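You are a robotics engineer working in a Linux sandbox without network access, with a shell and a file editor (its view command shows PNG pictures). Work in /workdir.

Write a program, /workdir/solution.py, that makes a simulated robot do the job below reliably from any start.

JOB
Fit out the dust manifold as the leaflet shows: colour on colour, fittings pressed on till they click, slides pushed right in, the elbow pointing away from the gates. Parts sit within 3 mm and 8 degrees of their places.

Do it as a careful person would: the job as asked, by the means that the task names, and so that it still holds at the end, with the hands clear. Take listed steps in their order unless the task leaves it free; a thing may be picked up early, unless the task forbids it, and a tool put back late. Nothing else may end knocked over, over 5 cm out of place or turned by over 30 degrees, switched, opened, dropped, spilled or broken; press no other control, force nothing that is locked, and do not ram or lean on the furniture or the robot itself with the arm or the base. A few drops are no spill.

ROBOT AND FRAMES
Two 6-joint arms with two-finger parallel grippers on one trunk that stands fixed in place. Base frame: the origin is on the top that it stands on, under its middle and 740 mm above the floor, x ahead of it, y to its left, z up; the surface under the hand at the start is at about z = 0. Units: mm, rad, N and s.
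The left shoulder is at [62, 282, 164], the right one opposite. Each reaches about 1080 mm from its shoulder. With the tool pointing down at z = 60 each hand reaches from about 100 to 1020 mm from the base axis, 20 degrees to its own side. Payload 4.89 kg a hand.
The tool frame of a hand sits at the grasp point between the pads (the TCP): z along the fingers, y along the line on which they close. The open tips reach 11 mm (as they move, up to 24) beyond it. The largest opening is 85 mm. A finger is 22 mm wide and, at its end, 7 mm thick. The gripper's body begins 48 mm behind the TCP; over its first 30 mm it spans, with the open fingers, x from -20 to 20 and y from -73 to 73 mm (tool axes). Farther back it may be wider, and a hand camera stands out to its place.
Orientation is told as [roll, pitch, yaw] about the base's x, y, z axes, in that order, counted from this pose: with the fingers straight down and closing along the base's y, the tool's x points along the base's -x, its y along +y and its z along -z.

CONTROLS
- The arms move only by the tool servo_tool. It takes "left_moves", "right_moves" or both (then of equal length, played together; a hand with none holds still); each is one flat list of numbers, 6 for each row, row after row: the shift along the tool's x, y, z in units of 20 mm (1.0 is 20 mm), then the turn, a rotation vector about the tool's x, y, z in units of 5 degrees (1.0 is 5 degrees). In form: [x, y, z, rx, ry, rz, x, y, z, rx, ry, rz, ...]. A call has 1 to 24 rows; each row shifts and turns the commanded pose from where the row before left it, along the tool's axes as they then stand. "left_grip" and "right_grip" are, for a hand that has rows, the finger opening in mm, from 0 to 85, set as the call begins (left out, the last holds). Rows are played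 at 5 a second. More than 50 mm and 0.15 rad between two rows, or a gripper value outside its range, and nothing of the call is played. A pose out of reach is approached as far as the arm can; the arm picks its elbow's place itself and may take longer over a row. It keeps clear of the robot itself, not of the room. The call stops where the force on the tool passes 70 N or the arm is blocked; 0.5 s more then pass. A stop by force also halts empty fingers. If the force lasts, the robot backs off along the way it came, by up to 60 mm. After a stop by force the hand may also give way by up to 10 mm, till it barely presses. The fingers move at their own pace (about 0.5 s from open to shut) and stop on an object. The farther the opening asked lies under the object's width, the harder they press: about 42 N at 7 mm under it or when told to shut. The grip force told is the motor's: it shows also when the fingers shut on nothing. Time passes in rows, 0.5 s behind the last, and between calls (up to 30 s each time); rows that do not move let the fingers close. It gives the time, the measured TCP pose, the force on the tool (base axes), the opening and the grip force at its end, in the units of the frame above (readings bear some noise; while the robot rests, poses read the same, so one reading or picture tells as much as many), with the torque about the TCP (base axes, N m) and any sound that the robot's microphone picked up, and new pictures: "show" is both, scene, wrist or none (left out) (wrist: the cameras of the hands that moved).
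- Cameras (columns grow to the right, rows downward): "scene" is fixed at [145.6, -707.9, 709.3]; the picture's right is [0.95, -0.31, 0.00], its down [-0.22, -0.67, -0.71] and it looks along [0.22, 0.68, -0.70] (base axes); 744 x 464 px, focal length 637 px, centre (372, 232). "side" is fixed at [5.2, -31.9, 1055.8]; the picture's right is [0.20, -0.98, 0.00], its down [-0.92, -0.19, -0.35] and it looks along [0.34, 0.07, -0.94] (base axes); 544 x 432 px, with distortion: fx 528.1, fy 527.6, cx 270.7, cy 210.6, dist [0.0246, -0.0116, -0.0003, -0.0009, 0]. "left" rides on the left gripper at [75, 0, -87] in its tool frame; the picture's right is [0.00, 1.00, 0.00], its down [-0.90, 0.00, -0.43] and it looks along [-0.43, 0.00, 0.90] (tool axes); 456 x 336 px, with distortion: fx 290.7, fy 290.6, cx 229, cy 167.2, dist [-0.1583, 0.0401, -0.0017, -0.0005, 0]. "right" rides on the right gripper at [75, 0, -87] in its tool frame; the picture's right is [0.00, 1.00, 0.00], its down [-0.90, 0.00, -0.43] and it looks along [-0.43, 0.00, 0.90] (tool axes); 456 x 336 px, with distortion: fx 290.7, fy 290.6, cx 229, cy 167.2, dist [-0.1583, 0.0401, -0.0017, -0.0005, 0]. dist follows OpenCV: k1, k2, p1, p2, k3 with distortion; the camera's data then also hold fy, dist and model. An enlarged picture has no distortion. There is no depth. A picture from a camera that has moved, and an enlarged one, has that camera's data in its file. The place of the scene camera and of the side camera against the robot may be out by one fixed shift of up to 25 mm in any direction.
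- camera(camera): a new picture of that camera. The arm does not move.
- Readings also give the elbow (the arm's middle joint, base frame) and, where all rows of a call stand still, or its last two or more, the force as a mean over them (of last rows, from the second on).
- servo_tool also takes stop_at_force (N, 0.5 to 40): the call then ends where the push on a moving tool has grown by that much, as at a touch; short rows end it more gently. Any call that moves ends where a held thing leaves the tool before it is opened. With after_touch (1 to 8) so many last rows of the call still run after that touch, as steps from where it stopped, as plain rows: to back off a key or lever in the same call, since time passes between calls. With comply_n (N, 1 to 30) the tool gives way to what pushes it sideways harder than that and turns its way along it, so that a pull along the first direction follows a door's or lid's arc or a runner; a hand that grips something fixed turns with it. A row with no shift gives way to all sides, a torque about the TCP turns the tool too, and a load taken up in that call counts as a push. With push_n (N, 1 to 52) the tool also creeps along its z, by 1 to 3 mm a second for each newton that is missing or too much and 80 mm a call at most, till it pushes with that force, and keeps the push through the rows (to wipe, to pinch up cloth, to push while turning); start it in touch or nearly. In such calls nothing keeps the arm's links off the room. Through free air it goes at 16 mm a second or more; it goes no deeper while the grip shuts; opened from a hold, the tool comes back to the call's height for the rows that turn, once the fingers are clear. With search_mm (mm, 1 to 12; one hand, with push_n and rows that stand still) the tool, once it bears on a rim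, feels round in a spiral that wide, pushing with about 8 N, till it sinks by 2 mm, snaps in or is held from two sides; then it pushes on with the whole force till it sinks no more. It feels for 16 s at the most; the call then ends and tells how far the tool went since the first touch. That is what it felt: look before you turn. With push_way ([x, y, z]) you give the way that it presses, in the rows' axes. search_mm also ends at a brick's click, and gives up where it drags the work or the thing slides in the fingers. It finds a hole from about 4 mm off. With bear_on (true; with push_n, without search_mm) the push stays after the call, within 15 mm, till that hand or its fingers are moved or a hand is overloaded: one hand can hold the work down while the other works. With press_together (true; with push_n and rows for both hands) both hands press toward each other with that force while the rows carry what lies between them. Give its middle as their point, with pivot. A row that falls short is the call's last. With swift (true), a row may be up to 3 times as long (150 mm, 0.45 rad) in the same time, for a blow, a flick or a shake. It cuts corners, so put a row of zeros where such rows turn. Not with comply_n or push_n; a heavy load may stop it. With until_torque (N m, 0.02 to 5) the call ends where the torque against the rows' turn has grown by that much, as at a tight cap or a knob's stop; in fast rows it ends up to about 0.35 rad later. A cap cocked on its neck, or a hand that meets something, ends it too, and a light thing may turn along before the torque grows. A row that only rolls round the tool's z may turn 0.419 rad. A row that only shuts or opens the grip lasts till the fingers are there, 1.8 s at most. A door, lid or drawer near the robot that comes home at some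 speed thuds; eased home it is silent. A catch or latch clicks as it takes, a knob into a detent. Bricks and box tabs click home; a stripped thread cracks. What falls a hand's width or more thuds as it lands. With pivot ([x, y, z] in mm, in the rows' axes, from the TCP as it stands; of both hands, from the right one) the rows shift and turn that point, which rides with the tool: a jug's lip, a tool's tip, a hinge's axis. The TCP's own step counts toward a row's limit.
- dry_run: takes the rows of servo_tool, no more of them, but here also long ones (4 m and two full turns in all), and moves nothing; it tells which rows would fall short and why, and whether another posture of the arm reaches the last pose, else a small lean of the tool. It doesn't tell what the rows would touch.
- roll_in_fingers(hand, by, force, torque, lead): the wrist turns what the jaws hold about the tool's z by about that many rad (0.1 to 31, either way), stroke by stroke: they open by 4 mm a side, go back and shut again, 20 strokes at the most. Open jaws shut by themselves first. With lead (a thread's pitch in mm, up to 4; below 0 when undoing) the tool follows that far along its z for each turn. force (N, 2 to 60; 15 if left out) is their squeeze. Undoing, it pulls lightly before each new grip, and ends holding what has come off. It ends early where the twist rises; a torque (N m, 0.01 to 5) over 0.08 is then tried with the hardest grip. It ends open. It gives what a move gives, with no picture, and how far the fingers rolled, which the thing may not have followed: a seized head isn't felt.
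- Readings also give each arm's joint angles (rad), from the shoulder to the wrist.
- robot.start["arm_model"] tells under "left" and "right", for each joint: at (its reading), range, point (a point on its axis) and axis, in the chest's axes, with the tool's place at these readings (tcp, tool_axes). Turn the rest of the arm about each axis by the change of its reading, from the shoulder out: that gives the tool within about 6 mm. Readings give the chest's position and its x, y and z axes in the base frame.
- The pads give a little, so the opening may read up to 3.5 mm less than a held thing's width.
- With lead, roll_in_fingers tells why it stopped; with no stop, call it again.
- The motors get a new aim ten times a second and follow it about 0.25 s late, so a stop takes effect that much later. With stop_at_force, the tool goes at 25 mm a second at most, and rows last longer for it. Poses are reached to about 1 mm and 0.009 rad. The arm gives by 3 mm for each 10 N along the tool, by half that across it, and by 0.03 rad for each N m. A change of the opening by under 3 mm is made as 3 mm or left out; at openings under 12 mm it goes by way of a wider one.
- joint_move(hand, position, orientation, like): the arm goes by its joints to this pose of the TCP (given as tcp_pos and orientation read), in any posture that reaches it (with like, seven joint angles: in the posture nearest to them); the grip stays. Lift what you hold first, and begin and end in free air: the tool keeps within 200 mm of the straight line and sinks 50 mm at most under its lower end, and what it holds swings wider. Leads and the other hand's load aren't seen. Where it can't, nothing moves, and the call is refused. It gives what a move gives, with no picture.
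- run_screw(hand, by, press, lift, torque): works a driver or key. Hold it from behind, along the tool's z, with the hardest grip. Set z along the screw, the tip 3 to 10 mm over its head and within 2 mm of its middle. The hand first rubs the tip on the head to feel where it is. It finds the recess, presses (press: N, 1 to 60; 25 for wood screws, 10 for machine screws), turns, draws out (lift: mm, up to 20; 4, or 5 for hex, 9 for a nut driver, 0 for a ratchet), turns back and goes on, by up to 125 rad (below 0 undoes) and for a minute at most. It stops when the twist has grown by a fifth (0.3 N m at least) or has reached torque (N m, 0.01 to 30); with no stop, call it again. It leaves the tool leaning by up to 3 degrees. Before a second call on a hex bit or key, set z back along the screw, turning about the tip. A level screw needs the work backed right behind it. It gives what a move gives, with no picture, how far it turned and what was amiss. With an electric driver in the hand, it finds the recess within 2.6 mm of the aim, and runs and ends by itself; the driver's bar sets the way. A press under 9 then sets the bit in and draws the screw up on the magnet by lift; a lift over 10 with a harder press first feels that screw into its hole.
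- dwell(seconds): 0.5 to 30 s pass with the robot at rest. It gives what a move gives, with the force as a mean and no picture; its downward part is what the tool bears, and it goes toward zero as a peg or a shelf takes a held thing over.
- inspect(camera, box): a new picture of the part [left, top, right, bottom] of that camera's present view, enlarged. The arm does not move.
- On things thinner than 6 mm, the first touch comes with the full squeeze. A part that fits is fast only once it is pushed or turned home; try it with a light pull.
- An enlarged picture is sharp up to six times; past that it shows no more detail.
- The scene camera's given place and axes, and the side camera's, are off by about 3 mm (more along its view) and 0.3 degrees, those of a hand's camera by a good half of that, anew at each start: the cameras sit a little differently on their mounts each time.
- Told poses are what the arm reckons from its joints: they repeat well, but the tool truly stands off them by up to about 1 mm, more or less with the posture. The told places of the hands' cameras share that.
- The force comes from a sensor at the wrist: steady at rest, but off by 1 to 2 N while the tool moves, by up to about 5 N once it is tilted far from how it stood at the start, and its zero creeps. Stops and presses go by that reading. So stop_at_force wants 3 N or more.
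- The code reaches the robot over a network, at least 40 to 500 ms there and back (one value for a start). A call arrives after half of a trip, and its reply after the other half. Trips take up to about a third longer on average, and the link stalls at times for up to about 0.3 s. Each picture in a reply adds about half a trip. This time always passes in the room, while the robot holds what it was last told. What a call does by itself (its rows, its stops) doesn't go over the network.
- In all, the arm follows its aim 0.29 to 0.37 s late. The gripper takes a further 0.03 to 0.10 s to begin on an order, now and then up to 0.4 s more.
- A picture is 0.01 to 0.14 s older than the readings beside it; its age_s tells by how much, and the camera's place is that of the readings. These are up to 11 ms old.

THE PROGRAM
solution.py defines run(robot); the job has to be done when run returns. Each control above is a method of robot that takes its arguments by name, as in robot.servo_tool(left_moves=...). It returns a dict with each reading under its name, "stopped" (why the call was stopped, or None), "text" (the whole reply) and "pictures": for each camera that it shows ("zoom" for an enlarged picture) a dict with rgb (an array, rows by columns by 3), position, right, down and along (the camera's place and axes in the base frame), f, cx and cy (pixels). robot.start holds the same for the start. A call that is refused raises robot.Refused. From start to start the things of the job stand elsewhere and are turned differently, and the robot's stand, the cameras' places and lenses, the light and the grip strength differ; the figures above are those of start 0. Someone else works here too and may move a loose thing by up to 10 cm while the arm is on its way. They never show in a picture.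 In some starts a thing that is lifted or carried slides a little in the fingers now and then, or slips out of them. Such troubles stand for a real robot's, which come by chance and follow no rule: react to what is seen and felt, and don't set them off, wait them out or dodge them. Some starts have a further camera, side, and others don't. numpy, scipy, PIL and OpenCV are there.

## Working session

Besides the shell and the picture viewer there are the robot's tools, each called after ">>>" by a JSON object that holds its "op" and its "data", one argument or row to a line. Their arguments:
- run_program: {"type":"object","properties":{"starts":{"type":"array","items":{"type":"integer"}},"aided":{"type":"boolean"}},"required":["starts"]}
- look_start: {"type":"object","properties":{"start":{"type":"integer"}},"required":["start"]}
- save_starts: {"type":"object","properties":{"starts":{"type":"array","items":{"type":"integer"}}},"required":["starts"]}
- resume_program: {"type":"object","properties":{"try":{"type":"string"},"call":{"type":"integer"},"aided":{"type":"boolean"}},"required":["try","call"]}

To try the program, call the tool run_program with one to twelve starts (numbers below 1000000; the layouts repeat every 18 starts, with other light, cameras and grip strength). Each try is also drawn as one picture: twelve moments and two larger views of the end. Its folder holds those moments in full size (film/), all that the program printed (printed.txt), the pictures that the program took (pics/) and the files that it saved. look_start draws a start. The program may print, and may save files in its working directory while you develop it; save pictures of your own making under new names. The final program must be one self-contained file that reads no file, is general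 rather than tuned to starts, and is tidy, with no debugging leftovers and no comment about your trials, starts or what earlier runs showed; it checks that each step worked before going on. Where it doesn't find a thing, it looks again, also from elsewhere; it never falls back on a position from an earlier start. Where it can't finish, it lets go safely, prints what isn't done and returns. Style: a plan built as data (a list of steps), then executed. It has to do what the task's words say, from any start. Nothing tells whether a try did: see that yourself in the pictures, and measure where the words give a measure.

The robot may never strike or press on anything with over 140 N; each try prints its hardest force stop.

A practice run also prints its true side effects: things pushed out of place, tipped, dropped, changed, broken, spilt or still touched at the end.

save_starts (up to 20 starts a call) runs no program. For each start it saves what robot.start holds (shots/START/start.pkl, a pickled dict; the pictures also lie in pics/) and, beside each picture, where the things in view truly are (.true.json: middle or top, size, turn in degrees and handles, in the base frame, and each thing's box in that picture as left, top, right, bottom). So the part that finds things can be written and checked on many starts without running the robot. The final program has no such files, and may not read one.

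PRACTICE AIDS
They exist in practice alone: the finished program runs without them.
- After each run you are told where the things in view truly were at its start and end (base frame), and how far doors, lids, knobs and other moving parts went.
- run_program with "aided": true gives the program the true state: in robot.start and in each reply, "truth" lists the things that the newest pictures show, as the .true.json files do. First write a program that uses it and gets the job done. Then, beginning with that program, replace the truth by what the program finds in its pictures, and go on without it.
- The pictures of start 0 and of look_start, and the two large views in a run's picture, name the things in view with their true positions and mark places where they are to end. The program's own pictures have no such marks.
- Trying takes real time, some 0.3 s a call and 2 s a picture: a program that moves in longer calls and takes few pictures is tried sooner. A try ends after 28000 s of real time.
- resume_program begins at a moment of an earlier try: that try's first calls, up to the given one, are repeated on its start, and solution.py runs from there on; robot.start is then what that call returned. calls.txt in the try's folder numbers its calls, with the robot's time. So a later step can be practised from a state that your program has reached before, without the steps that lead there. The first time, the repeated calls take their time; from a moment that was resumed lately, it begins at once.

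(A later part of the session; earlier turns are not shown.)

```bash
cd /workdir && cat src/00_head* src/10_geometry* src/20_parts* src/30_picture*
```

```text
"""Fit out the dust manifold: caps, elbow, gates, slides and cuffs, in the leaflet's order.

The hand cameras find each thing by its colour, then by fitting its shape to the edges in an
enlarged picture. Ball models of both arms choose the hand, the grip and the way through the air.
A held part and its place are measured from one camera pose, so the camera's errors cancel.
Each step is checked by sound, feel and sight, and is tried again if it did not work.
"""
import itertools
from dataclasses import dataclass, field, replace

import cv2
import numpy as np
from scipy.sparse.csgraph import dijkstra
from scipy.spatial.distance import cdist
from scipy.spatial.transform import Rotation


# ======================================================================================
# Geometry. A pose is a 4 x 4 matrix; lengths are in mm, named angles in degrees.
# ======================================================================================

X, Y, Z = np.eye(3)
HERE = np.eye(4)
TOOL_DOWN = np.diag([-1.0, 1.0, -1.0, 1.0])


def unit(v):
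    v = np.asarray(v, float)
    return v / np.maximum(np.linalg.norm(v, axis=-1, keepdims=True), 1e-9)


def pose(rotation=None, at=(0, 0, 0)):
    T = np.eye(4)
    if rotation is not None:
        T[:3, :3] = rotation
    T[:3, 3] = at
    return T


def shift(*by):
    return pose(at=np.ravel(by))


def twist(rotvec):
    return cv2.Rodrigues(np.asarray(rotvec, float))[0]


def rotvec_of(R):
    return Rotation.from_matrix(R[:3, :3]).as_rotvec()


def turn(axis, degrees):
    return pose(twist(unit(axis) * np.radians(degrees)))


def inverse(T):
    return pose(T[:3, :3].T, -T[:3, :3].T @ T[:3, 3])


def apply(T, points):
    return np.asarray(points, float) @ T[:3, :3].T + T[:3, 3]


def angle_between(a, b):
    return np.degrees(np.arccos(np.clip(unit(a) @ unit(b), -1, 1)))


def tilt_of(T):
    return angle_between(T[:3, 2], Z)


def swing(a, b):
    """The smallest turn that takes direction a to direction b."""
    axis = np.cross(a, b)
    if np.linalg.norm(axis) < 1e-9:
        axis = np.cross(a, X if abs(unit(a)[0]) < 0.9 else Y)
    return turn(axis, angle_between(a, b))


def about(point, T):
    """The turn T, made about a point in place of the origin."""
    return shift(point) @ T @ shift(-np.asarray(point, float))


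def between(A, B, share):
    R = A[:3, :3] @ twist(share * rotvec_of(A[:3, :3].T @ B[:3, :3]))
    return pose(R, A[:3, 3] + share * (B[:3, 3] - A[:3, 3]))


def apart(A, B):
    """Distance (mm) and angle (degrees) between two poses."""
    return (np.linalg.norm(A[:3, 3] - B[:3, 3]),
            np.degrees(np.linalg.norm(rotvec_of(A[:3, :3].T @ B[:3, :3]))))


def heading(v):
    return np.degrees(np.arctan2(v[1], v[0]))


def directions(count):
    """Unit vectors spread evenly over the sphere."""
    k = np.arange(count) + 0.5
    z, a = 1 - 2 * k / count, k * np.pi * (3 - np.sqrt(5))
    r = np.sqrt(1 - z * z)
    return np.stack([r * np.cos(a), r * np.sin(a), z], 1)


def spread(points, count):
    """Indices of so many points that lie far from each other."""
    chosen, gaps = [], np.linalg.norm(points - points.mean(0), axis=1)
    for _ in range(count):
        chosen.append(np.argmax(gaps))
        gaps = np.minimum(gaps if len(chosen) > 1 else np.inf, np.linalg.norm(points - points[chosen[-1]], axis=1))
    return chosen


def corner_distance(*excess):
    """Signed distance to a solid, from how far a point lies beyond each pair of its faces."""
    outside = np.sqrt(sum(np.maximum(e, 0) ** 2 for e in excess))
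    return outside + np.minimum(np.maximum.reduce(excess), 0)


def box_distance(points, low, high, fillet=0.0):
    low, high = np.asarray(low, np.float32), np.asarray(high, np.float32)
    excess = np.abs(points - (low + high) / 2) - ((high - low) / 2 - fillet)
    return corner_distance(excess[..., 0], excess[..., 1], excess[..., 2]) - fillet


def rod_distance(points, a, b, radius):
    a, along = np.asarray(a, float), np.asarray(b, float) - a
    share = np.clip(np.sum((points - a) * along, -1) / np.sum(along * along, -1), 0, 1)
    return np.linalg.norm(points - a - share[..., None] * along, axis=-1) - radius


class Shape:
    """A rigid thing: solids give its distance field, edge samples give its look in a picture.

    An edge sample is a point, a tangent and a radius. With a radius it stands for a piece of
    a round surface, whose outline lies that far to the side of the point, wherever one looks from.
    """

    def __init__(self, spacing=2.0):
        self.spacing = spacing
        self.solids, self.hollows = [], []
        self.edges = np.zeros((0, 7))

    def add_edges(self, points, tangents, radius=0.0):
        for r in (radius, -radius) if radius else (0,):
            rows = np.column_stack([points, unit(tangents), np.full(len(points), r)])
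            self.edges = np.vstack([self.edges, rows])

    def line(self, a, b, radius=0.0):
        a, b = np.asarray(a, float), np.asarray(b, float)
        count = max(1, round(np.linalg.norm(b - a) / self.spacing))
        points = a + (np.arange(count)[:, None] + 0.5) / count * (b - a)
        self.add_edges(points, np.tile(b - a, (count, 1)), radius)

    def loop(self, corners):
        for a, b in zip(corners, corners[1:] + corners[:1]):
            self.line(a, b)

    def ring(self, radius, z, frame=HERE, thickness=0.0, arc=360):
        count = max(6, round(np.radians(arc) * (radius + thickness) / self.spacing))
        a = (np.arange(count) + 0.5) / count * np.radians(arc)
        points = np.stack([radius * np.cos(a), radius * np.sin(a), np.full(count, z)], 1)
        tangents = np.stack([-np.sin(a), np.cos(a), 0 * a], 1)
        self.add_edges(apply(frame, points), tangents @ frame[:3, :3].T, thickness)

    def box(self, low, high, fillet=0.0, edges=True):
        self.solids.append(lambda p: box_distance(p, low, high, fillet))
        ends = np.array([low, high], float) + [[fillet], [-fillet]]
        for axis, i, j in itertools.product(range(3), range(2), range(2)) if edges else ():
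            a, b = ends.copy()
            for other, end in (((axis + 1) % 3, i), ((axis + 2) % 3, j)):
                a[other] = b[other] = ends[end, other]
            self.line(a, b, fillet)

    def lathe(self, profile, frame=HERE, hollow=False, plain=()):
        """A round solid or bore along z, from (radius, z) pairs; plain pairs show no edge."""
        back = inverse(frame).astype(np.float32)
        radii, heights = np.array(profile, float).T
        middle, half = (heights[-1] + heights[0]) / 2, (heights[-1] - heights[0]) / 2 + 0.3 * hollow
        rising = heights + 1e-3 * np.arange(len(heights))

        def distance(p):
            p = p @ back[:3, :3].T + back[:3, 3]
            return corner_distance(np.hypot(p[..., 0], p[..., 1]) - np.interp(p[..., 2], rising, radii),
                                   np.abs(p[..., 2] - middle) - half)

        (self.hollows if hollow else self.solids).append(distance)
        for k, (radius, z) in enumerate(profile):
            if k not in plain:
                self.ring(radius, z, frame)
            if k and not hollow and radius == radii[k - 1]:
                self.line(*apply(frame, [heights[k - 1] * Z, z * Z]), radius)

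    def bend(self, radius, thickness, frame):
        """A quarter of a ring of round section, from the frame's x axis to its y axis."""
        back = inverse(frame).astype(np.float32)

        def distance(p):
            p = p @ back[:3, :3].T + back[:3, 3]
            tube = np.hypot(np.hypot(p[..., 0], p[..., 1]) - radius, p[..., 2]) - thickness
            return corner_distance(tube, -p[..., 0] - 1, -p[..., 1] - 1)

        self.solids.append(distance)
        self.ring(radius, 0, frame, thickness, arc=90)

    def distance(self, points, filled=False):
        """Signed distance to the surface; filled leaves the bores out."""
        points = np.asarray(points, np.float32)
        d = np.minimum.reduce([solid(points) for solid in self.solids])
        for hollow in () if filled else self.hollows:
            d = np.maximum(d, -hollow(points))
        return d

    def edge_points(self, eye):
        """Where the edge samples lie when seen from eye (in the shape's frame)."""
        centres, tangents, radii = np.split(self.edges, [3, 6], axis=1)
        sight = eye - centres
        sight -= tangents * np.sum(sight * tangents, 1, keepdims=True)
        lean = np.clip(np.abs(radii) / np.linalg.norm(sight, axis=1, keepdims=True), 0, 1)
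        return (centres + radii * np.sqrt(1 - lean ** 2) * unit(np.cross(tangents, sight))
                + np.abs(radii) * lean * unit(sight))

    def shows(self, points, eye):
        """Which points are not hidden from eye by the shape itself."""
        steps = np.array([0.4, 1, 2, 3.5, 5.5, 8, 11, 15, 19, 24, 29, 35, 42, 50, 60, 72])
        lines = points[:, None] + unit(eye - points)[:, None] * steps[:, None]
        return self.distance(lines).min(1) > -0.1

    def surface(self, count=80):
        """So many points that are spread over the edges and round surfaces."""
        points = np.vstack([self.edge_points(1000 * view) for view in directions(12)])
        return points[spread(points, count)]


# ======================================================================================
# The parts. Each frame has its origin under the part's middle and z up, as it is fitted;
# y points from the manifold's front (the gates' slots) to its back (the elbow's outlet).
# ======================================================================================

BASE_TOP = 62
COLOURS = ("red", "yellow", "blue")
SPIGOT_X = (-90, 0, 90)
FRONT_ROW, BACK_ROW = -36, 48
OUTLET = shift(0, 0, 47) @ turn(X, -90)
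ELBOW_SWAP = about((0, 24.4, 22.6), turn(Z - Y, 180))   # puts the socket where the outlet was
LEAFLET_FACE = turn(X, 60)


def add_spigot(shape, *at):
    shape.lathe([(18, 0), (18, 10.6), (16.8, 12)], shift(at), plain=(2,))
    shape.lathe([(15, 0.4), (15, 12)], shift(at), hollow=True)


def base_shape():
    shape = Shape(3.0)
    shape.box((-149.7, -84.8, 0), (149.7, 84.8, BASE_TOP))
    for x in SPIGOT_X:
        add_spigot(shape, x, FRONT_ROW, BASE_TOP)
        add_spigot(shape, x, BACK_ROW, BASE_TOP)
        shape.box((x - 24.2, -6.8, BASE_TOP), (x + 24.2, 0.2, BASE_TOP + 5.6))
    return shape


def gate_shape():
    shape = Shape()
    shape.box((-27.9, -27.9, 0), (27.9, 27.9, 26.6))
    add_spigot(shape, 0, 0, 27)
    shape.lathe([(18.4, 0), (18.4, 14)], hollow=True, plain=(1,))
    for x, y in itertools.product((-22.85, 22.85), repeat=2):
        shape.ring(2.4, 27.7, shift(x, y, 0))
    return shape


def cap_shape():
    shape = Shape()
    shape.lathe([(21.9, 0), (21.9, 16.5), (21.4, 17.4), (20, 18)], plain=(1, 3))
    shape.lathe([(18.4, 0), (18.4, 14)], hollow=True, plain=(1,))
    return shape


def cuff_shape():
    shape = Shape()
    barbs = [corner for z in (26, 32, 38, 44) for corner in ((19, z), (17.5, z + 6))]
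    shape.lathe([(22, 0), (22, 19.4), (17, 24)] + barbs, plain=(2, 4, 6, 8))
    shape.lathe([(18.4, 0), (18.4, 19), (15, 23), (15, 50)], hollow=True, plain=(1, 2))
    return shape


def elbow_shape():
    shape = Shape()
    shape.lathe([(21.9, 0), (21.9, 19.1)])
    shape.lathe([(19.45, 19.1), (19.45, 22.6)], plain=(1,))
    shape.bend(24.4, 19.45, pose(np.array([-Y, Z, -X]).T, (0, 24.4, 22.6)))
    shape.lathe([(19.45, 24.4), (19.45, 32.2)], OUTLET, plain=(0,))
    shape.lathe([(21.9, 32.2), (21.9, 43.6)], OUTLET)
    shape.lathe([(18.2, 0), (18.2, 14)], hollow=True, plain=(1,))
    shape.lathe([(17.4, 30), (17.4, 43.6)], OUTLET, hollow=True, plain=(0,))
    return shape


def slide_shape():
    shape = Shape()
    shape.box((-13.9, -13.9, 0), (13.9, 1.6, 24), fillet=2.3)
    shape.box((-21.6, 0, 0), (21.6, 51.4, 3.8))
    shape.line((-20.2, 53.3, 2), (20.2, 53.3, 2))   # the bevelled tip
    shape.line((-13, 1.7, 3.9), (13, 1.7, 3.9))     # where blade and handle meet
    return shape


def leaflet_shape():
    """The sheet's outline, with its origin at the middle of its foot, and an ample wedge for its stand."""
    shape = Shape(8.0)
    shape.loop(list(apply(LEAFLET_FACE, [(-210, 0, 0), (210, 0, 0), (210, 306, 0), (-210, 306, 0)])))
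    shape.solids.append(lambda p: np.maximum(box_distance(p, (-214, -4, -50), (214, 195, 269)),
                                             p @ LEAFLET_FACE[:3, 2] - 4))
    return shape


def tip_depth(gap):
    """How far the finger tips reach beyond the TCP at an opening."""
    return float(np.interp(gap, [0, 26, 44, 60, 72, 85], [24.8, 24.3, 22.5, 19.5, 16, 11]))


def gripper_balls(gap):
    """The gripper as rows of x, y, z, radius in the tool frame, the fingers first."""
    tip, half = tip_depth(gap), gap / 2
    pads, links = [], []
    for s in (-1, 1):
        pads += [(x, s * (half + 3.3), tip - 3.3, 3.3) for x in (-7.7, 0, 7.7)]
        pads += [(x, s * (half + 6.5), tip - back, 6.5) for x in (-4.5, 4.5) for back in (12, 20, 28, 36)]
        for x, t in itertools.product((-1, 1), np.linspace(0, 1, 4)):
            links.append((x * (8 + 5 * t), s * ((half + 7) * (1 - t) + 13 * t), (tip - 45) * (1 - t) - 82 * t, 6.5))
            links.append((x * 8, s * ((half + 25) * (1 - t) + 63 * t), tip - 53 - 46 * t, 8))
    body = [(0, y, -69, 20) for y in (-20, 0, 20)] + [(0, 0, z, 39) for z in (-105, -135)]
    camera_and_plug = [(83, 0, -100, 21), (55, 0, -113, 12), (-44, 0, -96, 17), (-44, 0, -112, 17)]
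    return np.array(pads + links + body + camera_and_plug, float)


@dataclass(eq=False)
class Grip:
    pose: np.ndarray   # of the tool, in the part's frame
    width: float
    pitch: float       # 0 from above, 90 from the side, 180 from below
    play: float = 13   # how much wider than the part the fingers open

    @property
    def opening(self):
        return self.width + self.play


def grips(frame, width, spins, pitches, reach):
    """Grips across the frame's origin. From above, the tips' corners get no deeper than reach."""
    found = []
    for spin_by, pitch in itertools.product(spins, pitches):
        a = np.radians(pitch)
        depth = (reach - 11 * abs(np.sin(a))) / np.cos(a) if abs(pitch) < 50 else 7
        T = frame @ turn(Z, spin_by) @ turn(Y, pitch) @ TOOL_DOWN @ shift(0, 0, depth - tip_depth(width))
        found.append(Grip(T, width, tilt_of(T @ TOOL_DOWN)))
    return found


def presses(point, gap, spins, way=-Z):
    """Finger poses in which the tips' foremost edge, as they push along way, touches a point."""
    found = []
    for spin_by, pitch in itertools.product(spins, FROM_ABOVE):
        R = turn(Z, spin_by) @ turn(Y, pitch) @ TOOL_DOWN
        if way @ R[:3, 2] > -0.01:
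            edge = 11 * np.sign(np.round(way @ R[:3, 0], 2))
            found.append(Grip(shift(point) @ R @ shift(-edge, 0, -tip_depth(gap)), gap, abs(pitch)))
    return found


class Kind:
    """What things of one kind share.

    One looks the same at symmetry turns about its z axis, and is looked for at the given spins.
    It goes into its place along way, over the last depth mm.
    """

    def __init__(self, shape, symmetry, spins, all_grips=(), all_presses=(), way=-Z, depth=12):
        self.shape, self.spins, self.round = shape, spins, symmetry > 4
        self.turns = np.array([turn(Z, 360 * k / symmetry) for k in range(symmetry)])
        self.points = shape.surface()
        self.middle = (self.points.min(0) + self.points.max(0)) / 2
        self.radius = np.linalg.norm(self.points - self.middle, axis=1).max()
        self.grips = [grip for grip in all_grips if self.closes_freely(grip)]
        self.presses, self.way, self.depth = all_presses, way, depth
        self.templates = {}

    def closes_freely(self, grip):
        balls = gripper_balls(grip.width + 4)
        return np.min(self.shape.distance(apply(grip.pose, balls[:, :3]), filled=True) - balls[:, 3]) > 1

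    def aligned(self, T, like):
        """Of the poses that look the same as T, the one that is turned least against another."""
        poses = T @ self.turns
        return poses[np.argmax(np.sum(poses[:, :3, :3] * like[:3, :3], (1, 2)))]

    def difference(self, A, B):
        """How far, on average, the points of the thing lie apart in two poses."""
        return np.linalg.norm(apply(A, self.points) - apply(self.aligned(B, A), self.points), axis=1).mean()

    def far_apart(self, A, B):
        return np.linalg.norm(apply(A - B, self.middle)) > 30

    def template(self, view):
        """Points and tangents, side by side, of the outline as seen from VIEWS[view]."""
        if view not in self.templates:
            eye = self.middle + 350 * VIEWS[view]
            points, tangents = self.shape.edge_points(eye), self.shape.edges[:, 3:6]
            across = np.cross(tangents, VIEWS[view])
            shown = np.flatnonzero(self.shape.shows(points, eye) & (np.linalg.norm(across, axis=1) > 0.3))
            flat = np.hstack([np.cross(points, VIEWS[view]), 6 * np.abs(unit(across))])
            self.templates[view] = np.hstack([points, tangents])[shown[spread(flat[shown], 56)]]
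        return self.templates[view]


VIEWS = directions(300)
ALL_ROUND, SQUARE = range(0, 360, 15), range(0, 360, 90)
FROM_ABOVE, FROM_ELSEWHERE = (0, 15, -15, 30, -30), (70, -70, 90, -90, 110, -110, 150, -150, 180)
PITCHES = FROM_ABOVE + FROM_ELSEWHERE

BASE = Kind(base_shape(), 1, range(0, 360, 3))
LEAFLET = Kind(leaflet_shape(), 1, np.arange(-100, -79, 1.5))
CAP = Kind(cap_shape(), 72, (0,), grips(shift(0, 0, 9), 44, ALL_ROUND, PITCHES, 4.5), presses(18 * Z, 0, ALL_ROUND))
CUFF = Kind(cuff_shape(), 72, (0,), grips(shift(0, 0, 10), 44, ALL_ROUND, PITCHES, 5), presses(50 * Z, 26, ALL_ROUND))
GATE = Kind(gate_shape(), 4, range(0, 90, 9), grips(shift(0, 0, 15), 56, SQUARE, PITCHES, 7),
            presses(39 * Z, 26, ALL_ROUND))
SLIDE = Kind(slide_shape(), 1, range(0, 360, 9),
             grips(shift(0, -11.5, 13), 28, (90, 270), PITCHES, 8)
             + grips(shift(0, 36, 2), 43, (90, 270), FROM_ELSEWHERE, 7),
             presses((0, -13.9, 9), 0, (90, 270), Y), way=Y, depth=50)
ELBOW = Kind(elbow_shape(), 1, ALL_ROUND,
             grips(shift(0, 0, 9), 44, ALL_ROUND, PITCHES, 3)
             + grips(OUTLET @ shift(0, 0, 37), 44, ALL_ROUND, (0, 70, -70, 90, -90, 110, -110), 8),
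             presses((0, 3, 63), 0, ALL_ROUND))


# ======================================================================================
# Pictures, and fitting shapes to their edges
# ======================================================================================

class Picture:
    """A picture without distortion. camera is its pose: x to the right, y down, z along the view."""

    def __init__(self, shot, forward=0.0):
        self.f, self.centre = float(shot["f"]), np.array([shot["cx"], shot["cy"]]) - 0.5
        rgb = np.asarray(shot["rgb"])
        if np.any(shot.get("dist", 0)):
            lens, plain = (np.array([[self.f, 0, self.centre[0]], [0, fy, self.centre[1]], [0, 0, 1]])
                           for fy in (shot["fy"], self.f))
            rgb = cv2.undistort(rgb, lens, np.asarray(shot["dist"], float), None, plain)
        axes = np.column_stack([shot["right"], shot["down"], shot["along"]])
        self.camera = pose(Rotation.from_matrix(axes).as_matrix(), shot["position"]) @ shift(0, 0, forward)
        self.eye = self.camera[:3, 3]
        self.rgb, self.size = rgb.astype(np.float32), np.array(rgb.shape[1::-1])
        self.robot = np.full(rgb.shape[:2], np.inf, np.float32)   # depth of the robot, where it shows
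        self.screen = self.robot                                  # the same with other things added
        self.smoothed = {}

    def project(self, points):
        """Pixels and depths of points."""
        p = (np.asarray(points, float) - self.eye) @ self.camera[:3, :3]
        depth = np.maximum(p[..., 2], 1.0)
        return self.centre + self.f * p[..., :2] / depth[..., None], depth

    def rays(self, pixels):
        """The lines of sight through pixels, for a depth of 1."""
        xy = (np.asarray(pixels, float) - self.centre) / self.f
        return np.concatenate([xy, np.ones_like(xy[..., :1])], -1) @ self.camera[:3, :3].T

    def at_height(self, pixels, z):
        """The points of the level z that show at these pixels."""
        rays = self.rays(pixels)
        return self.eye + rays * ((z - self.eye[2]) / np.minimum(rays[..., 2:], -0.05))

    def smooth(self, sigma):
        sigma = max(0.7, round(sigma * 2) / 2)
        if sigma not in self.smoothed:
            self.smoothed[sigma] = cv2.GaussianBlur(self.rgb, (0, 0), sigma)
        return self.smoothed[sigma]

    def mark_robot(self, centres, radii):
        pixels, depths = self.project(centres)
        for k in np.argsort(radii - depths):
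            if depths[k] > 1.3 * radii[k] and np.abs(pixels[k]).max() < 5000:
                size = self.f * (radii[k] + 1) * np.linalg.norm(centres[k] - self.eye) / depths[k] ** 2
                cv2.circle(self.robot, np.int32(pixels[k]), int(size + 1), float(depths[k] - radii[k]), -1)

    def screen_with(self, things, floor=0.0):
        """Let these things hide what lies behind them, as far as they rise over the floor."""
        rays = self.rays(np.moveaxis(np.mgrid[1.5:self.size[1]:4, 1.5:self.size[0]:4][::-1], 0, -1))
        lengths, nearest = np.linalg.norm(rays, axis=-1), np.full(rays.shape[:2], np.inf, np.float32)
        for thing in things:
            near = np.linalg.norm(np.cross(rays, thing.middle - self.eye), axis=-1) < (thing.kind.radius + 3) * lengths
            depths, gaps = np.zeros(near.sum()), 0
            for _ in range(14):
                depths += gaps / lengths[near]
                gaps = np.minimum(thing.distance(self.eye + depths[:, None] * rays[near]) - 1, 500)
            met = (gaps < 1.5) & (self.eye[2] + depths * rays[near][:, 2] > floor)
            nearest[near] = np.minimum(nearest[near], np.where(met, depths + 5, np.inf))
        self.screen = np.minimum(self.robot, cv2.resize(nearest, tuple(self.size), interpolation=cv2.INTER_NEAREST))

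    def shows(self, points):
        """Which points lie in the picture, and not behind its screen."""
        pixels, depths = self.project(points)
        inside = np.all((pixels >= 3) & (pixels < self.size - 3), axis=-1)
        u, v = np.moveaxis(np.where(inside[..., None], pixels, 0).astype(int), -1, 0)
        return inside & (depths < self.screen[v, u])

    def outline(self, shape, T, every=1):
        """Points and tangents, in the shape's frame, of its edges that show in the picture."""
        eye = apply(inverse(T), self.eye)
        points, tangents = shape.edge_points(eye)[::every], shape.edges[::every, 3:6]
        shown = self.shows(apply(T, points))
        shown[shown] = shape.shows(points[shown], eye)
        return points[shown], tangents[shown]

    def match(self, T, outline, reach):
        """Look for an edge within reach (mm) to both sides of each outline point.

        Gives the points, the normals across edge and line of sight, how far along these the
        edge lies, and its strength from 0 to 1.
        """
        points, tangents = apply(T, outline[0]), outline[1] @ T[:3, :3].T
        normals = np.cross(unit(points - self.eye), tangents)
        keep = np.linalg.norm(normals, axis=1) > 0.25
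        points, tangents, normals = points[keep], tangents[keep], unit(normals[keep])
        if not len(points):
            return points, normals, np.zeros(0), np.zeros(0)
        pixels, depths = self.project(points)
        along = unit(self.project(points + tangents)[0] - pixels)
        across = along[:, ::-1] * [-1, 1]
        scale = np.sum((self.project(points + normals)[0] - pixels) * across, 1)
        per_mm = self.f / np.median(depths)
        step = max(0.6, reach * per_mm / 9)
        count = int(np.ceil(reach * per_mm / step)) + 2
        ladder = np.arange(-count, count + 1) * step
        line = pixels[:, None] + across[:, None] * ladder[:, None]
        aside = along[:, None] * max(1.0, 0.6 * per_mm)
        profile = sum(sample(self.smooth(step * 0.9), line + k * aside) for k in (-1, 0, 1)) / 3
        slope = np.linalg.norm(profile[:, 2:] - profile[:, :-2], axis=2) / (profile.mean((1, 2))[:, None] + 30)
        left, middle, right = slope[:, :-2], slope[:, 1:-1], slope[:, 2:]
        bulge = np.maximum(2 * middle - left - right, 1e-6)
        offsets = (ladder[2:-2] + step * 0.5 * (right - left) / bulge) / scale[:, None]
        strengths = np.where((middle >= left) & (middle > right), middle ** 2 / (middle ** 2 + 0.07 ** 2), 0)
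        best = np.argmax(strengths * middle ** 0.25 * np.exp(-1.5 * np.minimum(np.abs(offsets) / reach, 5) ** 2), 1)
        pick = np.arange(len(points)), best
        return points, normals, np.where(strengths[pick] > 0, offsets[pick], 0), strengths[pick]


def sample(image, pixels):
    pixels = pixels.astype(np.float32)
    return cv2.remap(image, pixels[..., 0], pixels[..., 1], cv2.INTER_LINEAR, borderMode=cv2.BORDER_REPLICATE)


FREE = np.eye(6)
LEVEL, ON_TABLE = FREE[:, [0, 1, 2, 5]], FREE[:, [0, 1, 5]]
COARSE, FINE = (6, 4, 3, 2), (2, 1.4, 1, 0.7, 0.7)


def fit(picture, shape, T, reaches=COARSE + FINE, freedom=FREE, every=1):
    """Move pose T till the shape's outline lies on the picture's edges.

    The columns of freedom are the allowed motions (shift, then turn, in the base frame's axes).
    """
    damping = freedom.T @ np.diag([1, 1, 1, 600, 600, 600]) @ freedom * 0.02
    for reach in reaches:
        outline = picture.outline(shape, T, every)
        for _ in range(2):
            points, normals, offsets, strengths = picture.match(T, outline, reach)
            if len(points) < 12:
                return T
            middle = points.mean(0)
            J = np.hstack([normals, np.cross(points - middle, normals)]) @ freedom
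            move = np.zeros(J.shape[1])
            for width in (1.0, 0.5, 0.3):
                weights = strengths / (1 + ((offsets - J @ move) / (width * reach)) ** 2) ** 2
                move = np.linalg.solve(J.T @ (J * weights[:, None]) + damping * reach ** 2, J.T @ (weights * offsets))
            move = freedom @ move
            T = shift(move[:3]) @ about(middle, pose(twist(move[3:]))) @ T
    return T


def agreement(picture, shape, T, tolerance=0.5):
    """The share of the shape's outline that lies on edges, with weight on its worst direction."""
    tolerance = max(tolerance, 1.1 * np.linalg.norm(T[:3, 3] - picture.eye) / picture.f)
    _, normals, offsets, strengths = picture.match(T, picture.outline(shape, T), 2 * tolerance)
    hits, flat = strengths * np.exp(-(offsets / tolerance) ** 2), normals @ picture.camera[:3, :2]
    shares = np.linalg.eigvals(np.linalg.solve(flat.T @ flat + 3 * np.eye(2), flat.T @ (flat * hits[:, None]))).real
    return 0.75 * shares.min() + 0.25 * shares.max()


def clutter(picture, shape, T):
    """Of the picture's edges within the shape's outline, the share that the shape does not explain."""
    pixels, depths = picture.project(apply(T, picture.outline(shape, T)[0]))
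    if len(pixels) < 12:
        return 1.0
    per_mm = picture.f / np.median(depths)
    shades = np.uint8(np.clip(100 * np.log(picture.smooth(0.35 * per_mm) / 30 + 1), 0, 255))
    edges = (cv2.Canny(shades, 90 / per_mm, 180 / per_mm, L2gradient=True) > 0) & np.isinf(picture.screen)
    inside, explained = np.zeros((2, *edges.shape), np.uint8)
    cv2.fillConvexPoly(inside, cv2.convexHull(np.int32(pixels + 0.5)), 1)
    for pixel in np.int32(pixels + 0.5):
        cv2.circle(explained, pixel, round(1.5 * per_mm), 1, -1)
    return np.sum(edges & (inside > explained)) / (np.sum(edges & (inside + explained > 0)) + 20 * per_mm)
```

>>> {"op": "run_program", "data": {
  "starts": [52,61,53,47,48,49,28,38]
}}

```text
start 52: the program ran to its end; ended at 777 s after 456 calls; force stops 0; side effects: none; picture: runs/023_start52/film.png
truly, at the start (base frame, mm): manifold base middle [364.0, -15.0, 37.0], turned -118.0 degrees; gate slide middle [283.0, -252.0, 29.0], turned -97.0 degrees; gate slide middle [385.0, -239.0, 26.0], turned -63.0 degrees; gate slide middle [503.0, -267.0, 19.0], turned 3.0 degrees; red blast gate middle [375.0, 225.0, 29.0], turned -90.0 degrees; red hose cuff middle [461.0, 379.0, 30.0], turned -17.0 degrees; yellow blast gate middle [463.0, 225.0, 29.0], turned -90.0 degrees; yellow hose cuff middle [124.0, 185.0, 25.0], turned -51.0 degrees; blue blast gate middle [285.0, 247.0, 29.0], turned 95.0 degrees; blue hose cuff middle [300.0, 346.0, 34.0], turned 85.0 degrees; outlet elbow middle [453.0, -367.0, 30.0], turned -55.0 degrees; blanking cap middle [273.0, -341.0, 18.0], turned -97.0 degrees; blanking cap middle [363.0, -324.0, 18.0], turned 101.0 degrees; leaflet middle [648.0, 18.0, 133.0], turned -93.0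 degrees; gate board middle [375.0, 270.0, 5.0], turned -90.0 degrees; slide board middle [365.0, -307.0, 9.0], turned -97.0 degrees
truly, at the end (base frame, mm): manifold base middle [365.0, -15.0, 37.0], turned -118.0 degrees; gate slide middle [281.0, -73.0, 90.0], turned -118.0 degrees; gate slide middle [324.0, 6.0, 90.0], turned -118.0 degrees; gate slide middle [367.0, 85.0, 90.0], turned -118.0 degrees; red blast gate middle [376.0, 81.0, 82.0], turned -118.0 degrees; red hose cuff middle [376.0, 81.0, 114.0], turned 42.0 degrees; yellow blast gate middle [333.0, 2.0, 82.0], turned -118.0 degrees; yellow hose cuff middle [333.0, 2.0, 114.0], turned -80.0 degrees; blue blast gate middle [290.0, -77.0, 82.0], turned -118.0 degrees; blue hose cuff middle [290.0, -77.0, 114.0], turned 59.0 degrees; outlet elbow middle [416.0, -43.0, 96.0], turned -118.0 degrees; blanking cap middle [364.0, -117.0, 71.0], turned -51.0 degrees; blanking cap middle [450.0, 41.0, 71.0], turned 130.0 degrees; slide board middle [364.0, -303.0, 9.0], turned -98.0 degrees
right cap: the fingers did not close on the cap 1
right cap: the cap 1 is not where it was
elbow: the elbow is not where it was
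elbow: the elbow is not where it was
blue gate's slide: the slide 3 slipped out of the fingers

start 61: the program ran to its end; ended at 489 s after 316 calls; force stops 0; side effects: none; picture: runs/023_start61/film.png
truly, at the start (base frame, mm): manifold base middle [243.0, 8.0, 37.0], turned -146.0 degrees; gate slide middle [187.0, -215.0, 29.0], turned -90.0 degrees; gate slide middle [298.0, -203.0, 29.0], turned -132.0 degrees; gate slide middle [396.0, -205.0, 23.0], turned 97.0 degrees; red blast gate middle [278.0, 280.0, 29.0], turned -86.0 degrees; red hose cuff middle [415.0, 374.0, 30.0], turned -80.0 degrees; yellow blast gate middle [366.0, 286.0, 29.0], turned -86.0 degrees; yellow hose cuff middle [42.0, 290.0, 25.0], turned 29.0 degrees; blue blast gate middle [188.0, 233.0, 29.0], turned -91.0 degrees; blue hose cuff middle [328.0, 381.0, 34.0], turned 138.0 degrees; outlet elbow middle [390.0, -296.0, 29.0], turned -102.0 degrees; blanking cap middle [193.0, -275.0, 18.0], turned -79.0 degrees; blanking cap middle [275.0, -305.0, 18.0], turned -90.0 degrees; leaflet middle [549.0, 76.0, 133.0], turned -90.0 degrees; slide board middle [275.0, -260.0, 9.0], turned -90.0 degrees; gate board middle [276.0, 325.0, 5.0], turned -86.0 degrees
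truly, at the end (base frame, mm): manifold base middle [243.0, 8.0, 37.0], turned -146.0 degrees; gate slide middle [292.0, 97.0, 90.0], turned -146.0 degrees; gate slide middle [283.0, -198.0, 29.0], turned -130.0 degrees; gate slide middle [217.0, 46.0, 90.0], turned -146.0 degrees; red blast gate middle [297.0, 88.0, 82.0], turned -146.0 degrees; red hose cuff middle [415.0, 374.0, 30.0], turned -80.0 degrees; yellow blast gate middle [223.0, 37.0, 82.0], turned -146.0 degrees; yellow hose cuff middle [42.0, 290.0, 25.0], turned 29.0 degrees; blue blast gate middle [148.0, -13.0, 82.0], turned -146.0 degrees; blue hose cuff middle [328.0, 381.0, 34.0], turned 138.0 degrees; outlet elbow middle [276.0, -40.0, 96.0], turned -146.0 degrees; blanking cap middle [344.0, 19.0, 71.0], turned -47.0 degrees; blanking cap middle [196.0, -83.0, 71.0], turned -61.0 degrees; gate board middle [276.0, 325.0, 5.0], turned -86.0 degrees
 slide: the fingers met something beside the slide 3
blue gate's slide: the fingers met something beside the slide 3
blue gate's slide: the fingers met something beside the slide 3
blue gate's slide: the fingers met something beside the slide 3
blue gate's slide: the fingers met something beside the slide 3
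Stopped, gave up on the blue gate's slide. Not done: blue gate's slide, red cuff, yellow c

start 53: the program ran to its end; ended at 621 s after 361 calls; force stops 0; side effects: none; picture: runs/023_start53/film.png
truly, at the start (base frame, mm): manifold base middle [244.0, -51.0, 37.0], turned 177.0 degrees; gate slide middle [187.0, -315.0, 29.0], turned -90.0 degrees; gate slide middle [276.0, -254.0, 17.0], turned -92.0 degrees; gate slide middle [399.0, -288.0, 22.0], turned 94.0 degrees; red blast gate middle [294.0, 144.0, 29.0], turned 44.0 degrees; red hose cuff middle [355.0, 245.0, 34.0], turned -2.0 degrees; yellow blast gate middle [388.0, 134.0, 27.0], turned -4.0 degrees; yellow hose cuff middle [56.0, 166.0, 25.0], turned 130.0 degrees; blue blast gate middle [184.0, 148.0, 29.0], turned -7.0 degrees; blue hose cuff middle [357.0, 326.0, 30.0], turned -117.0 degrees; outlet elbow middle [407.0, -444.0, 27.0], turned -2.0 degrees; blanking cap middle [205.0, -396.0, 18.0], turned -122.0 degrees; blanking cap middle [275.0, -405.0, 18.0], turned -90.0 degrees; leaflet middle [559.0, -97.0, 133.0], turned -90.0 degrees; slide board middle [275.0, -360.0, 9.0], turned -90.0 degrees; gate board middle [275.0, 220.0, 5.0], turned -90.0 degrees
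truly, at the end (base frame, mm): manifold base middle [244.0, -51.0, 37.0], turned 177.0 degrees; gate slide middle [156.0, -1.0, 90.0], turned 177.0 degrees; gate slide middle [336.0, -9.0, 90.0], turned 177.0 degrees; gate slide middle [246.0, -5.0, 90.0], turned 177.0 degrees; red blast gate middle [335.0, -19.0, 82.0], turned 177.0 degrees; red hose cuff middle [335.0, -19.0, 114.0], turned -55.0 degrees; yellow blast gate middle [245.0, -15.0, 82.0], turned 178.0 degrees; yellow hose cuff middle [245.0, -15.0, 114.0], turned 98.0 degrees; blue blast gate middle [155.0, -11.0, 82.0], turned 177.0 degrees; blue hose cuff middle [155.0, -11.0, 114.0], turned -132.0 degrees; outlet elbow middle [241.0, -109.0, 96.0], turned 177.0 degrees; blanking cap middle [152.0, -95.0, 71.0], turned -112.0 degrees; blanking cap middle [331.0, -103.0, 71.0], turned -22.0 degrees; slide board middle [275.0, -360.0, 9.0], turned -90.0 degrees

start 47: the program ran to its end; ended at 550 s after 346 calls; force stops 0; side effects: none; picture: runs/023_start47/film.png
truly, at the start (base frame, mm): manifold base middle [402.0, 14.0, 37.0], turned -74.0 degrees; gate slide middle [287.0, -215.0, 29.0], turned -90.0 degrees; gate slide middle [375.0, -215.0, 29.0], turned -90.0 degrees; gate slide middle [463.0, -215.0, 29.0], turned -90.0 degrees; red blast gate middle [341.0, 296.0, 29.0], turned -179.0 degrees; red hose cuff middle [504.0, 414.0, 29.0], turned -150.0 degrees; yellow blast gate middle [516.0, 303.0, 25.0], turned -93.0 degrees; yellow hose cuff middle [234.0, 341.0, 30.0], turned 41.0 degrees; blue blast gate middle [254.0, 238.0, 27.0], turned -175.0 degrees; blue hose cuff middle [429.0, 377.0, 34.0], turned -147.0 degrees; outlet elbow middle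 [459.0, -367.0, 24.0], turned 11.0 degrees; blanking cap middle [287.0, -305.0, 18.0], turned -90.0 degrees; blanking cap middle [375.0, -305.0, 18.0], turned -90.0 degrees; gate board middle [375.0, 320.0, 5.0], turned -90.0 degrees; leaflet middle [648.0, 17.0, 133.0], turned -92.0 degrees; slide board middle [375.0, -260.0, 9.0], turned -90.0 degrees
truly, at the end (base frame, mm): manifold base middle [402.0, 14.0, 37.0], turned -74.0 degrees; gate slide middle [382.0, -85.0, 90.0], turned -74.0 degrees; gate slide middle [333.0, 88.0, 90.0], turned -75.0 degrees; gate slide middle [358.0, 2.0, 90.0], turned -74.0 degrees; red blast gate middle [343.0, 91.0, 82.0], turned -74.0 degrees; red hose cuff middle [559.0, 249.0, 21.0], turned -57.0 degrees; yellow blast gate middle [368.0, 4.0, 82.0], turned -74.0 degrees; yellow hose cuff middle [234.0, 341.0, 30.0], turned 41.0 degrees; blue blast gate middle [392.0, -82.0, 82.0], turned -74.0 degrees; blue hose cuff middle [429.0, 377.0, 34.0], turned -147.0 degrees; outlet elbow middle [458.0, 30.0, 96.0], turned -74.0 degrees; blanking cap middle [473.0, -59.0, 71.0], turned -51.0 degrees; blanking cap middle [424.0, 114.0, 71.0], turned -67.0 degrees; gate board middle [375.0, 320.0, 5.0], turned -90.0 degrees
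 cannot get at the red cuff
red cuff: the fingers cannot get at the red cuff
red cuff: the fingers cannot get at the red cuff
red cuff: the fingers cannot get at the red cuff
red cuff: the fingers cannot get at the red cuff
red cuff: the fingers cannot get at the red cuff
red cuff: the fingers cannot get at the red cuff
Stopped, gave up on the red cuff. Not done: red cuff, yellow cuff, blue cuff.

start 48: the program ran to its end; ended at 784 s after 428 calls; force stops 0; side effects: none; picture: runs/023_start48/film.png
truly, at the start (base frame, mm): manifold base middle [288.0, 22.0, 37.0], turned 11.0 degrees; gate slide middle [230.0, -265.0, 29.0], turned 134.0 degrees; gate slide middle [331.0, -213.0, 22.0], turned 24.0 degrees; gate slide middle [447.0, -213.0, 22.0], turned -39.0 degrees; red blast gate middle [334.0, 220.0, 29.0], turned -94.0 degrees; red hose cuff middle [452.0, 336.0, 34.0], turned -69.0 degrees; yellow blast gate middle [422.0, 213.0, 29.0], turned -94.0 degrees; yellow hose cuff middle [135.0, 296.0, 25.0], turned 115.0 degrees; blue blast gate middle [238.0, 244.0, 29.0], turned -86.0 degrees; blue hose cuff middle [343.0, 342.0, 34.0], turned 2.0 degrees; outlet elbow middle [456.0, -390.0, 26.0], turned -64.0 degrees; blanking cap middle [246.0, -351.0, 18.0], turned -86.0 degrees; blanking cap middle [333.0, -345.0, 18.0], turned -86.0 degrees; leaflet middle [595.0, -20.0, 133.0], turned -90.0 degrees; slide board middle [330.0, -300.0, 9.0], turned -86.0 degrees; gate board middle [337.0, 265.0, 5.0], turned -94.0 degrees
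truly, at the end (base frame, mm): manifold base middle [288.0, 22.0, 37.0], turned 11.0 degrees; gate slide middle [385.0, -7.0, 90.0], turned 11.0 degrees; gate slide middle [208.0, -40.0, 90.0], turned 11.0 degrees; gate slide middle [297.0, -23.0, 90.0], turned 11.0 degrees; red blast gate middle [207.0, -30.0, 82.0], turned 11.0 degrees; red hose cuff middle [207.0, -30.0, 114.0], turned -112.0 degrees; yellow blast gate middle [295.0, -13.0, 82.0], turned 11.0 degrees; yellow hose cuff middle [295.0, -13.0, 114.0], turned 129.0 degrees; blue blast gate middle [384.0, 4.0, 82.0], turned 11.0 degrees; blue hose cuff middle [384.0, 4.0, 114.0], turned -67.0 degrees; outlet elbow middle [277.0, 79.0, 96.0], turned 12.0 degrees; blanking cap middle [368.0, 86.0, 71.0], turned -16.0 degrees; blanking cap middle [191.0, 52.0, 71.0], turned -44.0 degrees; slide board middle [329.0, -299.0, 9.0], turned -86.0 degrees
elbow: the fingers did not close on the elbow
elbow: the elbow is not where it was
elbow: the elbow is not in its place
yellow gate's slide: the slide 1 slipped out of the fingers

start 49: the program ran to its end; ended at 722 s after 418 calls; force stops 0; side effects: none; picture: runs/023_start49/film.png
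truly, at the start (base frame, mm): manifold base middle [327.0, -94.0, 37.0], turned -83.0 degrees; gate slide middle [237.0, -315.0, 29.0], turned -90.0 degrees; gate slide middle [325.0, -315.0, 29.0], turned -90.0 degrees; gate slide middle [413.0, -315.0, 29.0], turned -90.0 degrees; red blast gate middle [325.0, 175.0, 29.0], turned -90.0 degrees; red hose cuff middle [462.0, 252.0, 31.0], turned 120.0 degrees; yellow blast gate middle [422.0, 149.0, 29.0], turned -55.0 degrees; yellow hose cuff middle [141.0, 283.0, 25.0], turned -36.0 degrees; blue blast gate middle [224.0, 136.0, 29.0], turned -29.0 degrees; blue hose cuff middle [278.0, 324.0, 30.0], turned 89.0 degrees; outlet elbow middle [484.0, -415.0, 23.0], turned -25.0 degrees; blanking cap middle [260.0, -398.0, 18.0], turned -94.0 degrees; blanking cap middle [325.0, -405.0, 18.0], turned -90.0 degrees; leaflet middle [598.0, -119.0, 133.0], turned -88.0 degrees; gate board middle [325.0, 220.0, 5.0], turned -90.0 degrees; slide board middle [325.0, -360.0, 9.0], turned -90.0 degrees
truly, at the end (base frame, mm): manifold base middle [328.0, -93.0, 37.0], turned -83.0 degrees; gate slide middle [271.0, -9.0, 90.0], turned -83.0 degrees; gate slide middle [282.0, -98.0, 90.0], turned -83.0 degrees; gate slide middle [293.0, -187.0, 90.0], turned -83.0 degrees; red blast gate middle [281.0, -8.0, 82.0], turned -83.0 degrees; red hose cuff middle [281.0, -8.0, 114.0], turned 101.0 degrees; yellow blast gate middle [292.0, -97.0, 82.0], turned -83.0 degrees; yellow hose cuff middle [292.0, -97.0, 114.0], turned -96.0 degrees; blue blast gate middle [303.0, -187.0, 82.0], turned -83.0 degrees; blue hose cuff middle [303.0, -187.0, 114.0], turned -24.0 degrees; outlet elbow middle [385.0, -86.0, 96.0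], turned -83.0 degrees; blanking cap middle [387.0, -176.0, 71.0], turned -54.0 degrees; blanking cap middle [364.0, 2.0, 71.0], turned -20.0 degrees; slide board middle [325.0, -360.0, 9.0], turned -90.0 degrees
elbow: the elbow is not in its place

start 28: the program ran to its end; ended at 1161 s after 566 calls; force stops 0; side effects: none; picture: runs/023_start28/film.png
truly, at the start (base frame, mm): manifold base middle [268.0, 53.0, 37.0], turned 175.0 degrees; gate slide middle [187.0, -265.0, 29.0], turned -90.0 degrees; gate slide middle [275.0, -265.0, 29.0], turned -90.0 degrees; gate slide middle [363.0, -265.0, 29.0], turned -90.0 degrees; red blast gate middle [275.0, 225.0, 29.0], turned -90.0 degrees; red hose cuff middle [412.0, 316.0, 31.0], turned 99.0 degrees; yellow blast gate middle [377.0, 242.0, 29.0], turned 17.0 degrees; yellow hose cuff middle [183.0, 329.0, 34.0], turned -156.0 degrees; blue blast gate middle [154.0, 225.0, 29.0], turned -165.0 degrees; blue hose cuff middle [272.0, 341.0, 34.0], turned -4.0 degrees; outlet elbow middle [416.0, -381.0, 23.0], turned -15.0 degrees; blanking cap middle [187.0, -355.0, 18.0], turned -90.0 degrees; blanking cap middle [266.0, -336.0, 18.0], turned 134.0 degrees; leaflet middle [555.0, -47.0, 133.0], turned -89.0 degrees; gate board middle [275.0, 270.0, 5.0], turned -90.0 degrees; slide board middle [275.0, -310.0, 9.0], turned -90.0 degrees
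truly, at the end (base frame, mm): manifold base middle [267.0, 52.0, 37.0], turned 176.0 degrees; gate slide middle [360.0, 91.0, 90.0], turned 176.0 degrees; gate slide middle [271.0, 98.0, 90.0], turned 174.0 degrees; gate slide middle [181.0, 105.0, 90.0], turned 175.0 degrees; red blast gate middle [360.0, 81.0, 82.0], turned 176.0 degrees; red hose cuff middle [360.0, 81.0, 114.0], turned 121.0 degrees; yellow blast gate middle [270.0, 88.0, 82.0], turned 175.0 degrees; yellow hose cuff middle [270.0, 88.0, 114.0], turned -173.0 degrees; blue blast gate middle [180.0, 95.0, 82.0], turned 176.0 degrees; blue hose cuff middle [180.0, 95.0, 114.0], turned -8.0 degrees; outlet elbow middle [263.0, -6.0, 96.0], turned 175.0 degrees; blanking cap middle [174.0, 11.0, 71.0], turned -26.0 degrees; blanking cap middle [353.0, -3.0, 71.0], turned -170.0 degrees; slide board middle [275.0, -310.0, 9.0], turned -90.0 degrees
red gate's slide: the slide 2 does not enter its slot
yellow gate's slide: the slide 3 does not enter its slot
blue gate's slide: the slide 1 does not enter its slot
blue gate's slide: the slide 1 does not enter its slot
red cuff: the red cuff is not where it was

start 38: the program ran to its end; ended at 600 s after 392 calls; force stops 0; side effects: none; picture: runs/023_start38/film.png
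truly, at the start (base frame, mm): manifold base middle [266.0, -31.0, 37.0], turned 126.0 degrees; gate slide middle [187.0, -265.0, 29.0], turned -90.0 degrees; gate slide middle [278.0, -277.0, 30.0], turned 2.0 degrees; gate slide middle [400.0, -276.0, 22.0], turned 101.0 degrees; red blast gate middle [293.0, 239.0, 29.0], turned -178.0 degrees; red hose cuff middle [396.0, 287.0, 34.0], turned 86.0 degrees; yellow blast gate middle [399.0, 190.0, 26.0], turned 158.0 degrees; yellow hose cuff middle [86.0, 234.0, 25.0], turned -139.0 degrees; blue blast gate middle [187.0, 225.0, 29.0], turned -90.0 degrees; blue hose cuff middle [235.0, 377.0, 30.0], turned 173.0 degrees; outlet elbow middle [472.0, -373.0, 20.0], turned -3.0 degrees; blanking cap middle [187.0, -355.0, 18.0], turned -90.0 degrees; blanking cap middle [275.0, -355.0, 18.0], turned -90.0 degrees; leaflet middle [556.0, -47.0, 133.0], turned -89.0 degrees; slide board middle [275.0, -310.0, 9.0], turned -90.0 degrees; gate board middle [275.0, 270.0, 5.0], turned -90.0 degrees
truly, at the end (base frame, mm): manifold base middle [266.0, -31.0, 37.0], turned 126.0 degrees; gate slide middle [356.0, -77.0, 90.0], turned 126.0 degrees; gate slide middle [251.0, 70.0, 90.0], turned 125.0 degrees; gate slide middle [304.0, -4.0, 90.0], turned 125.0 degrees; red blast gate middle [348.0, -83.0, 82.0], turned 126.0 degrees; red hose cuff middle [348.0, -83.0, 114.0], turned 29.0 degrees; yellow blast gate middle [295.0, -10.0, 82.0], turned 125.0 degrees; yellow hose cuff middle [295.0, -10.0, 114.0], turned 171.0 degrees; blue blast gate middle [243.0, 63.0, 82.0], turned 125.0 degrees; blue hose cuff middle [243.0, 63.0, 114.0], turned -90.0 degrees; outlet elbow middle [219.0, -64.0, 96.0], turned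 125.0 degrees; blanking cap middle [175.0, 15.0, 71.0], turned -72.0 degrees; blanking cap middle [279.0, -132.0, 71.0], turned -40.0 degrees; slide board middle [275.0, -310.0, 9.0], turned -90.0 degrees
yellow cuff: the yellow cuff is not where it was
```

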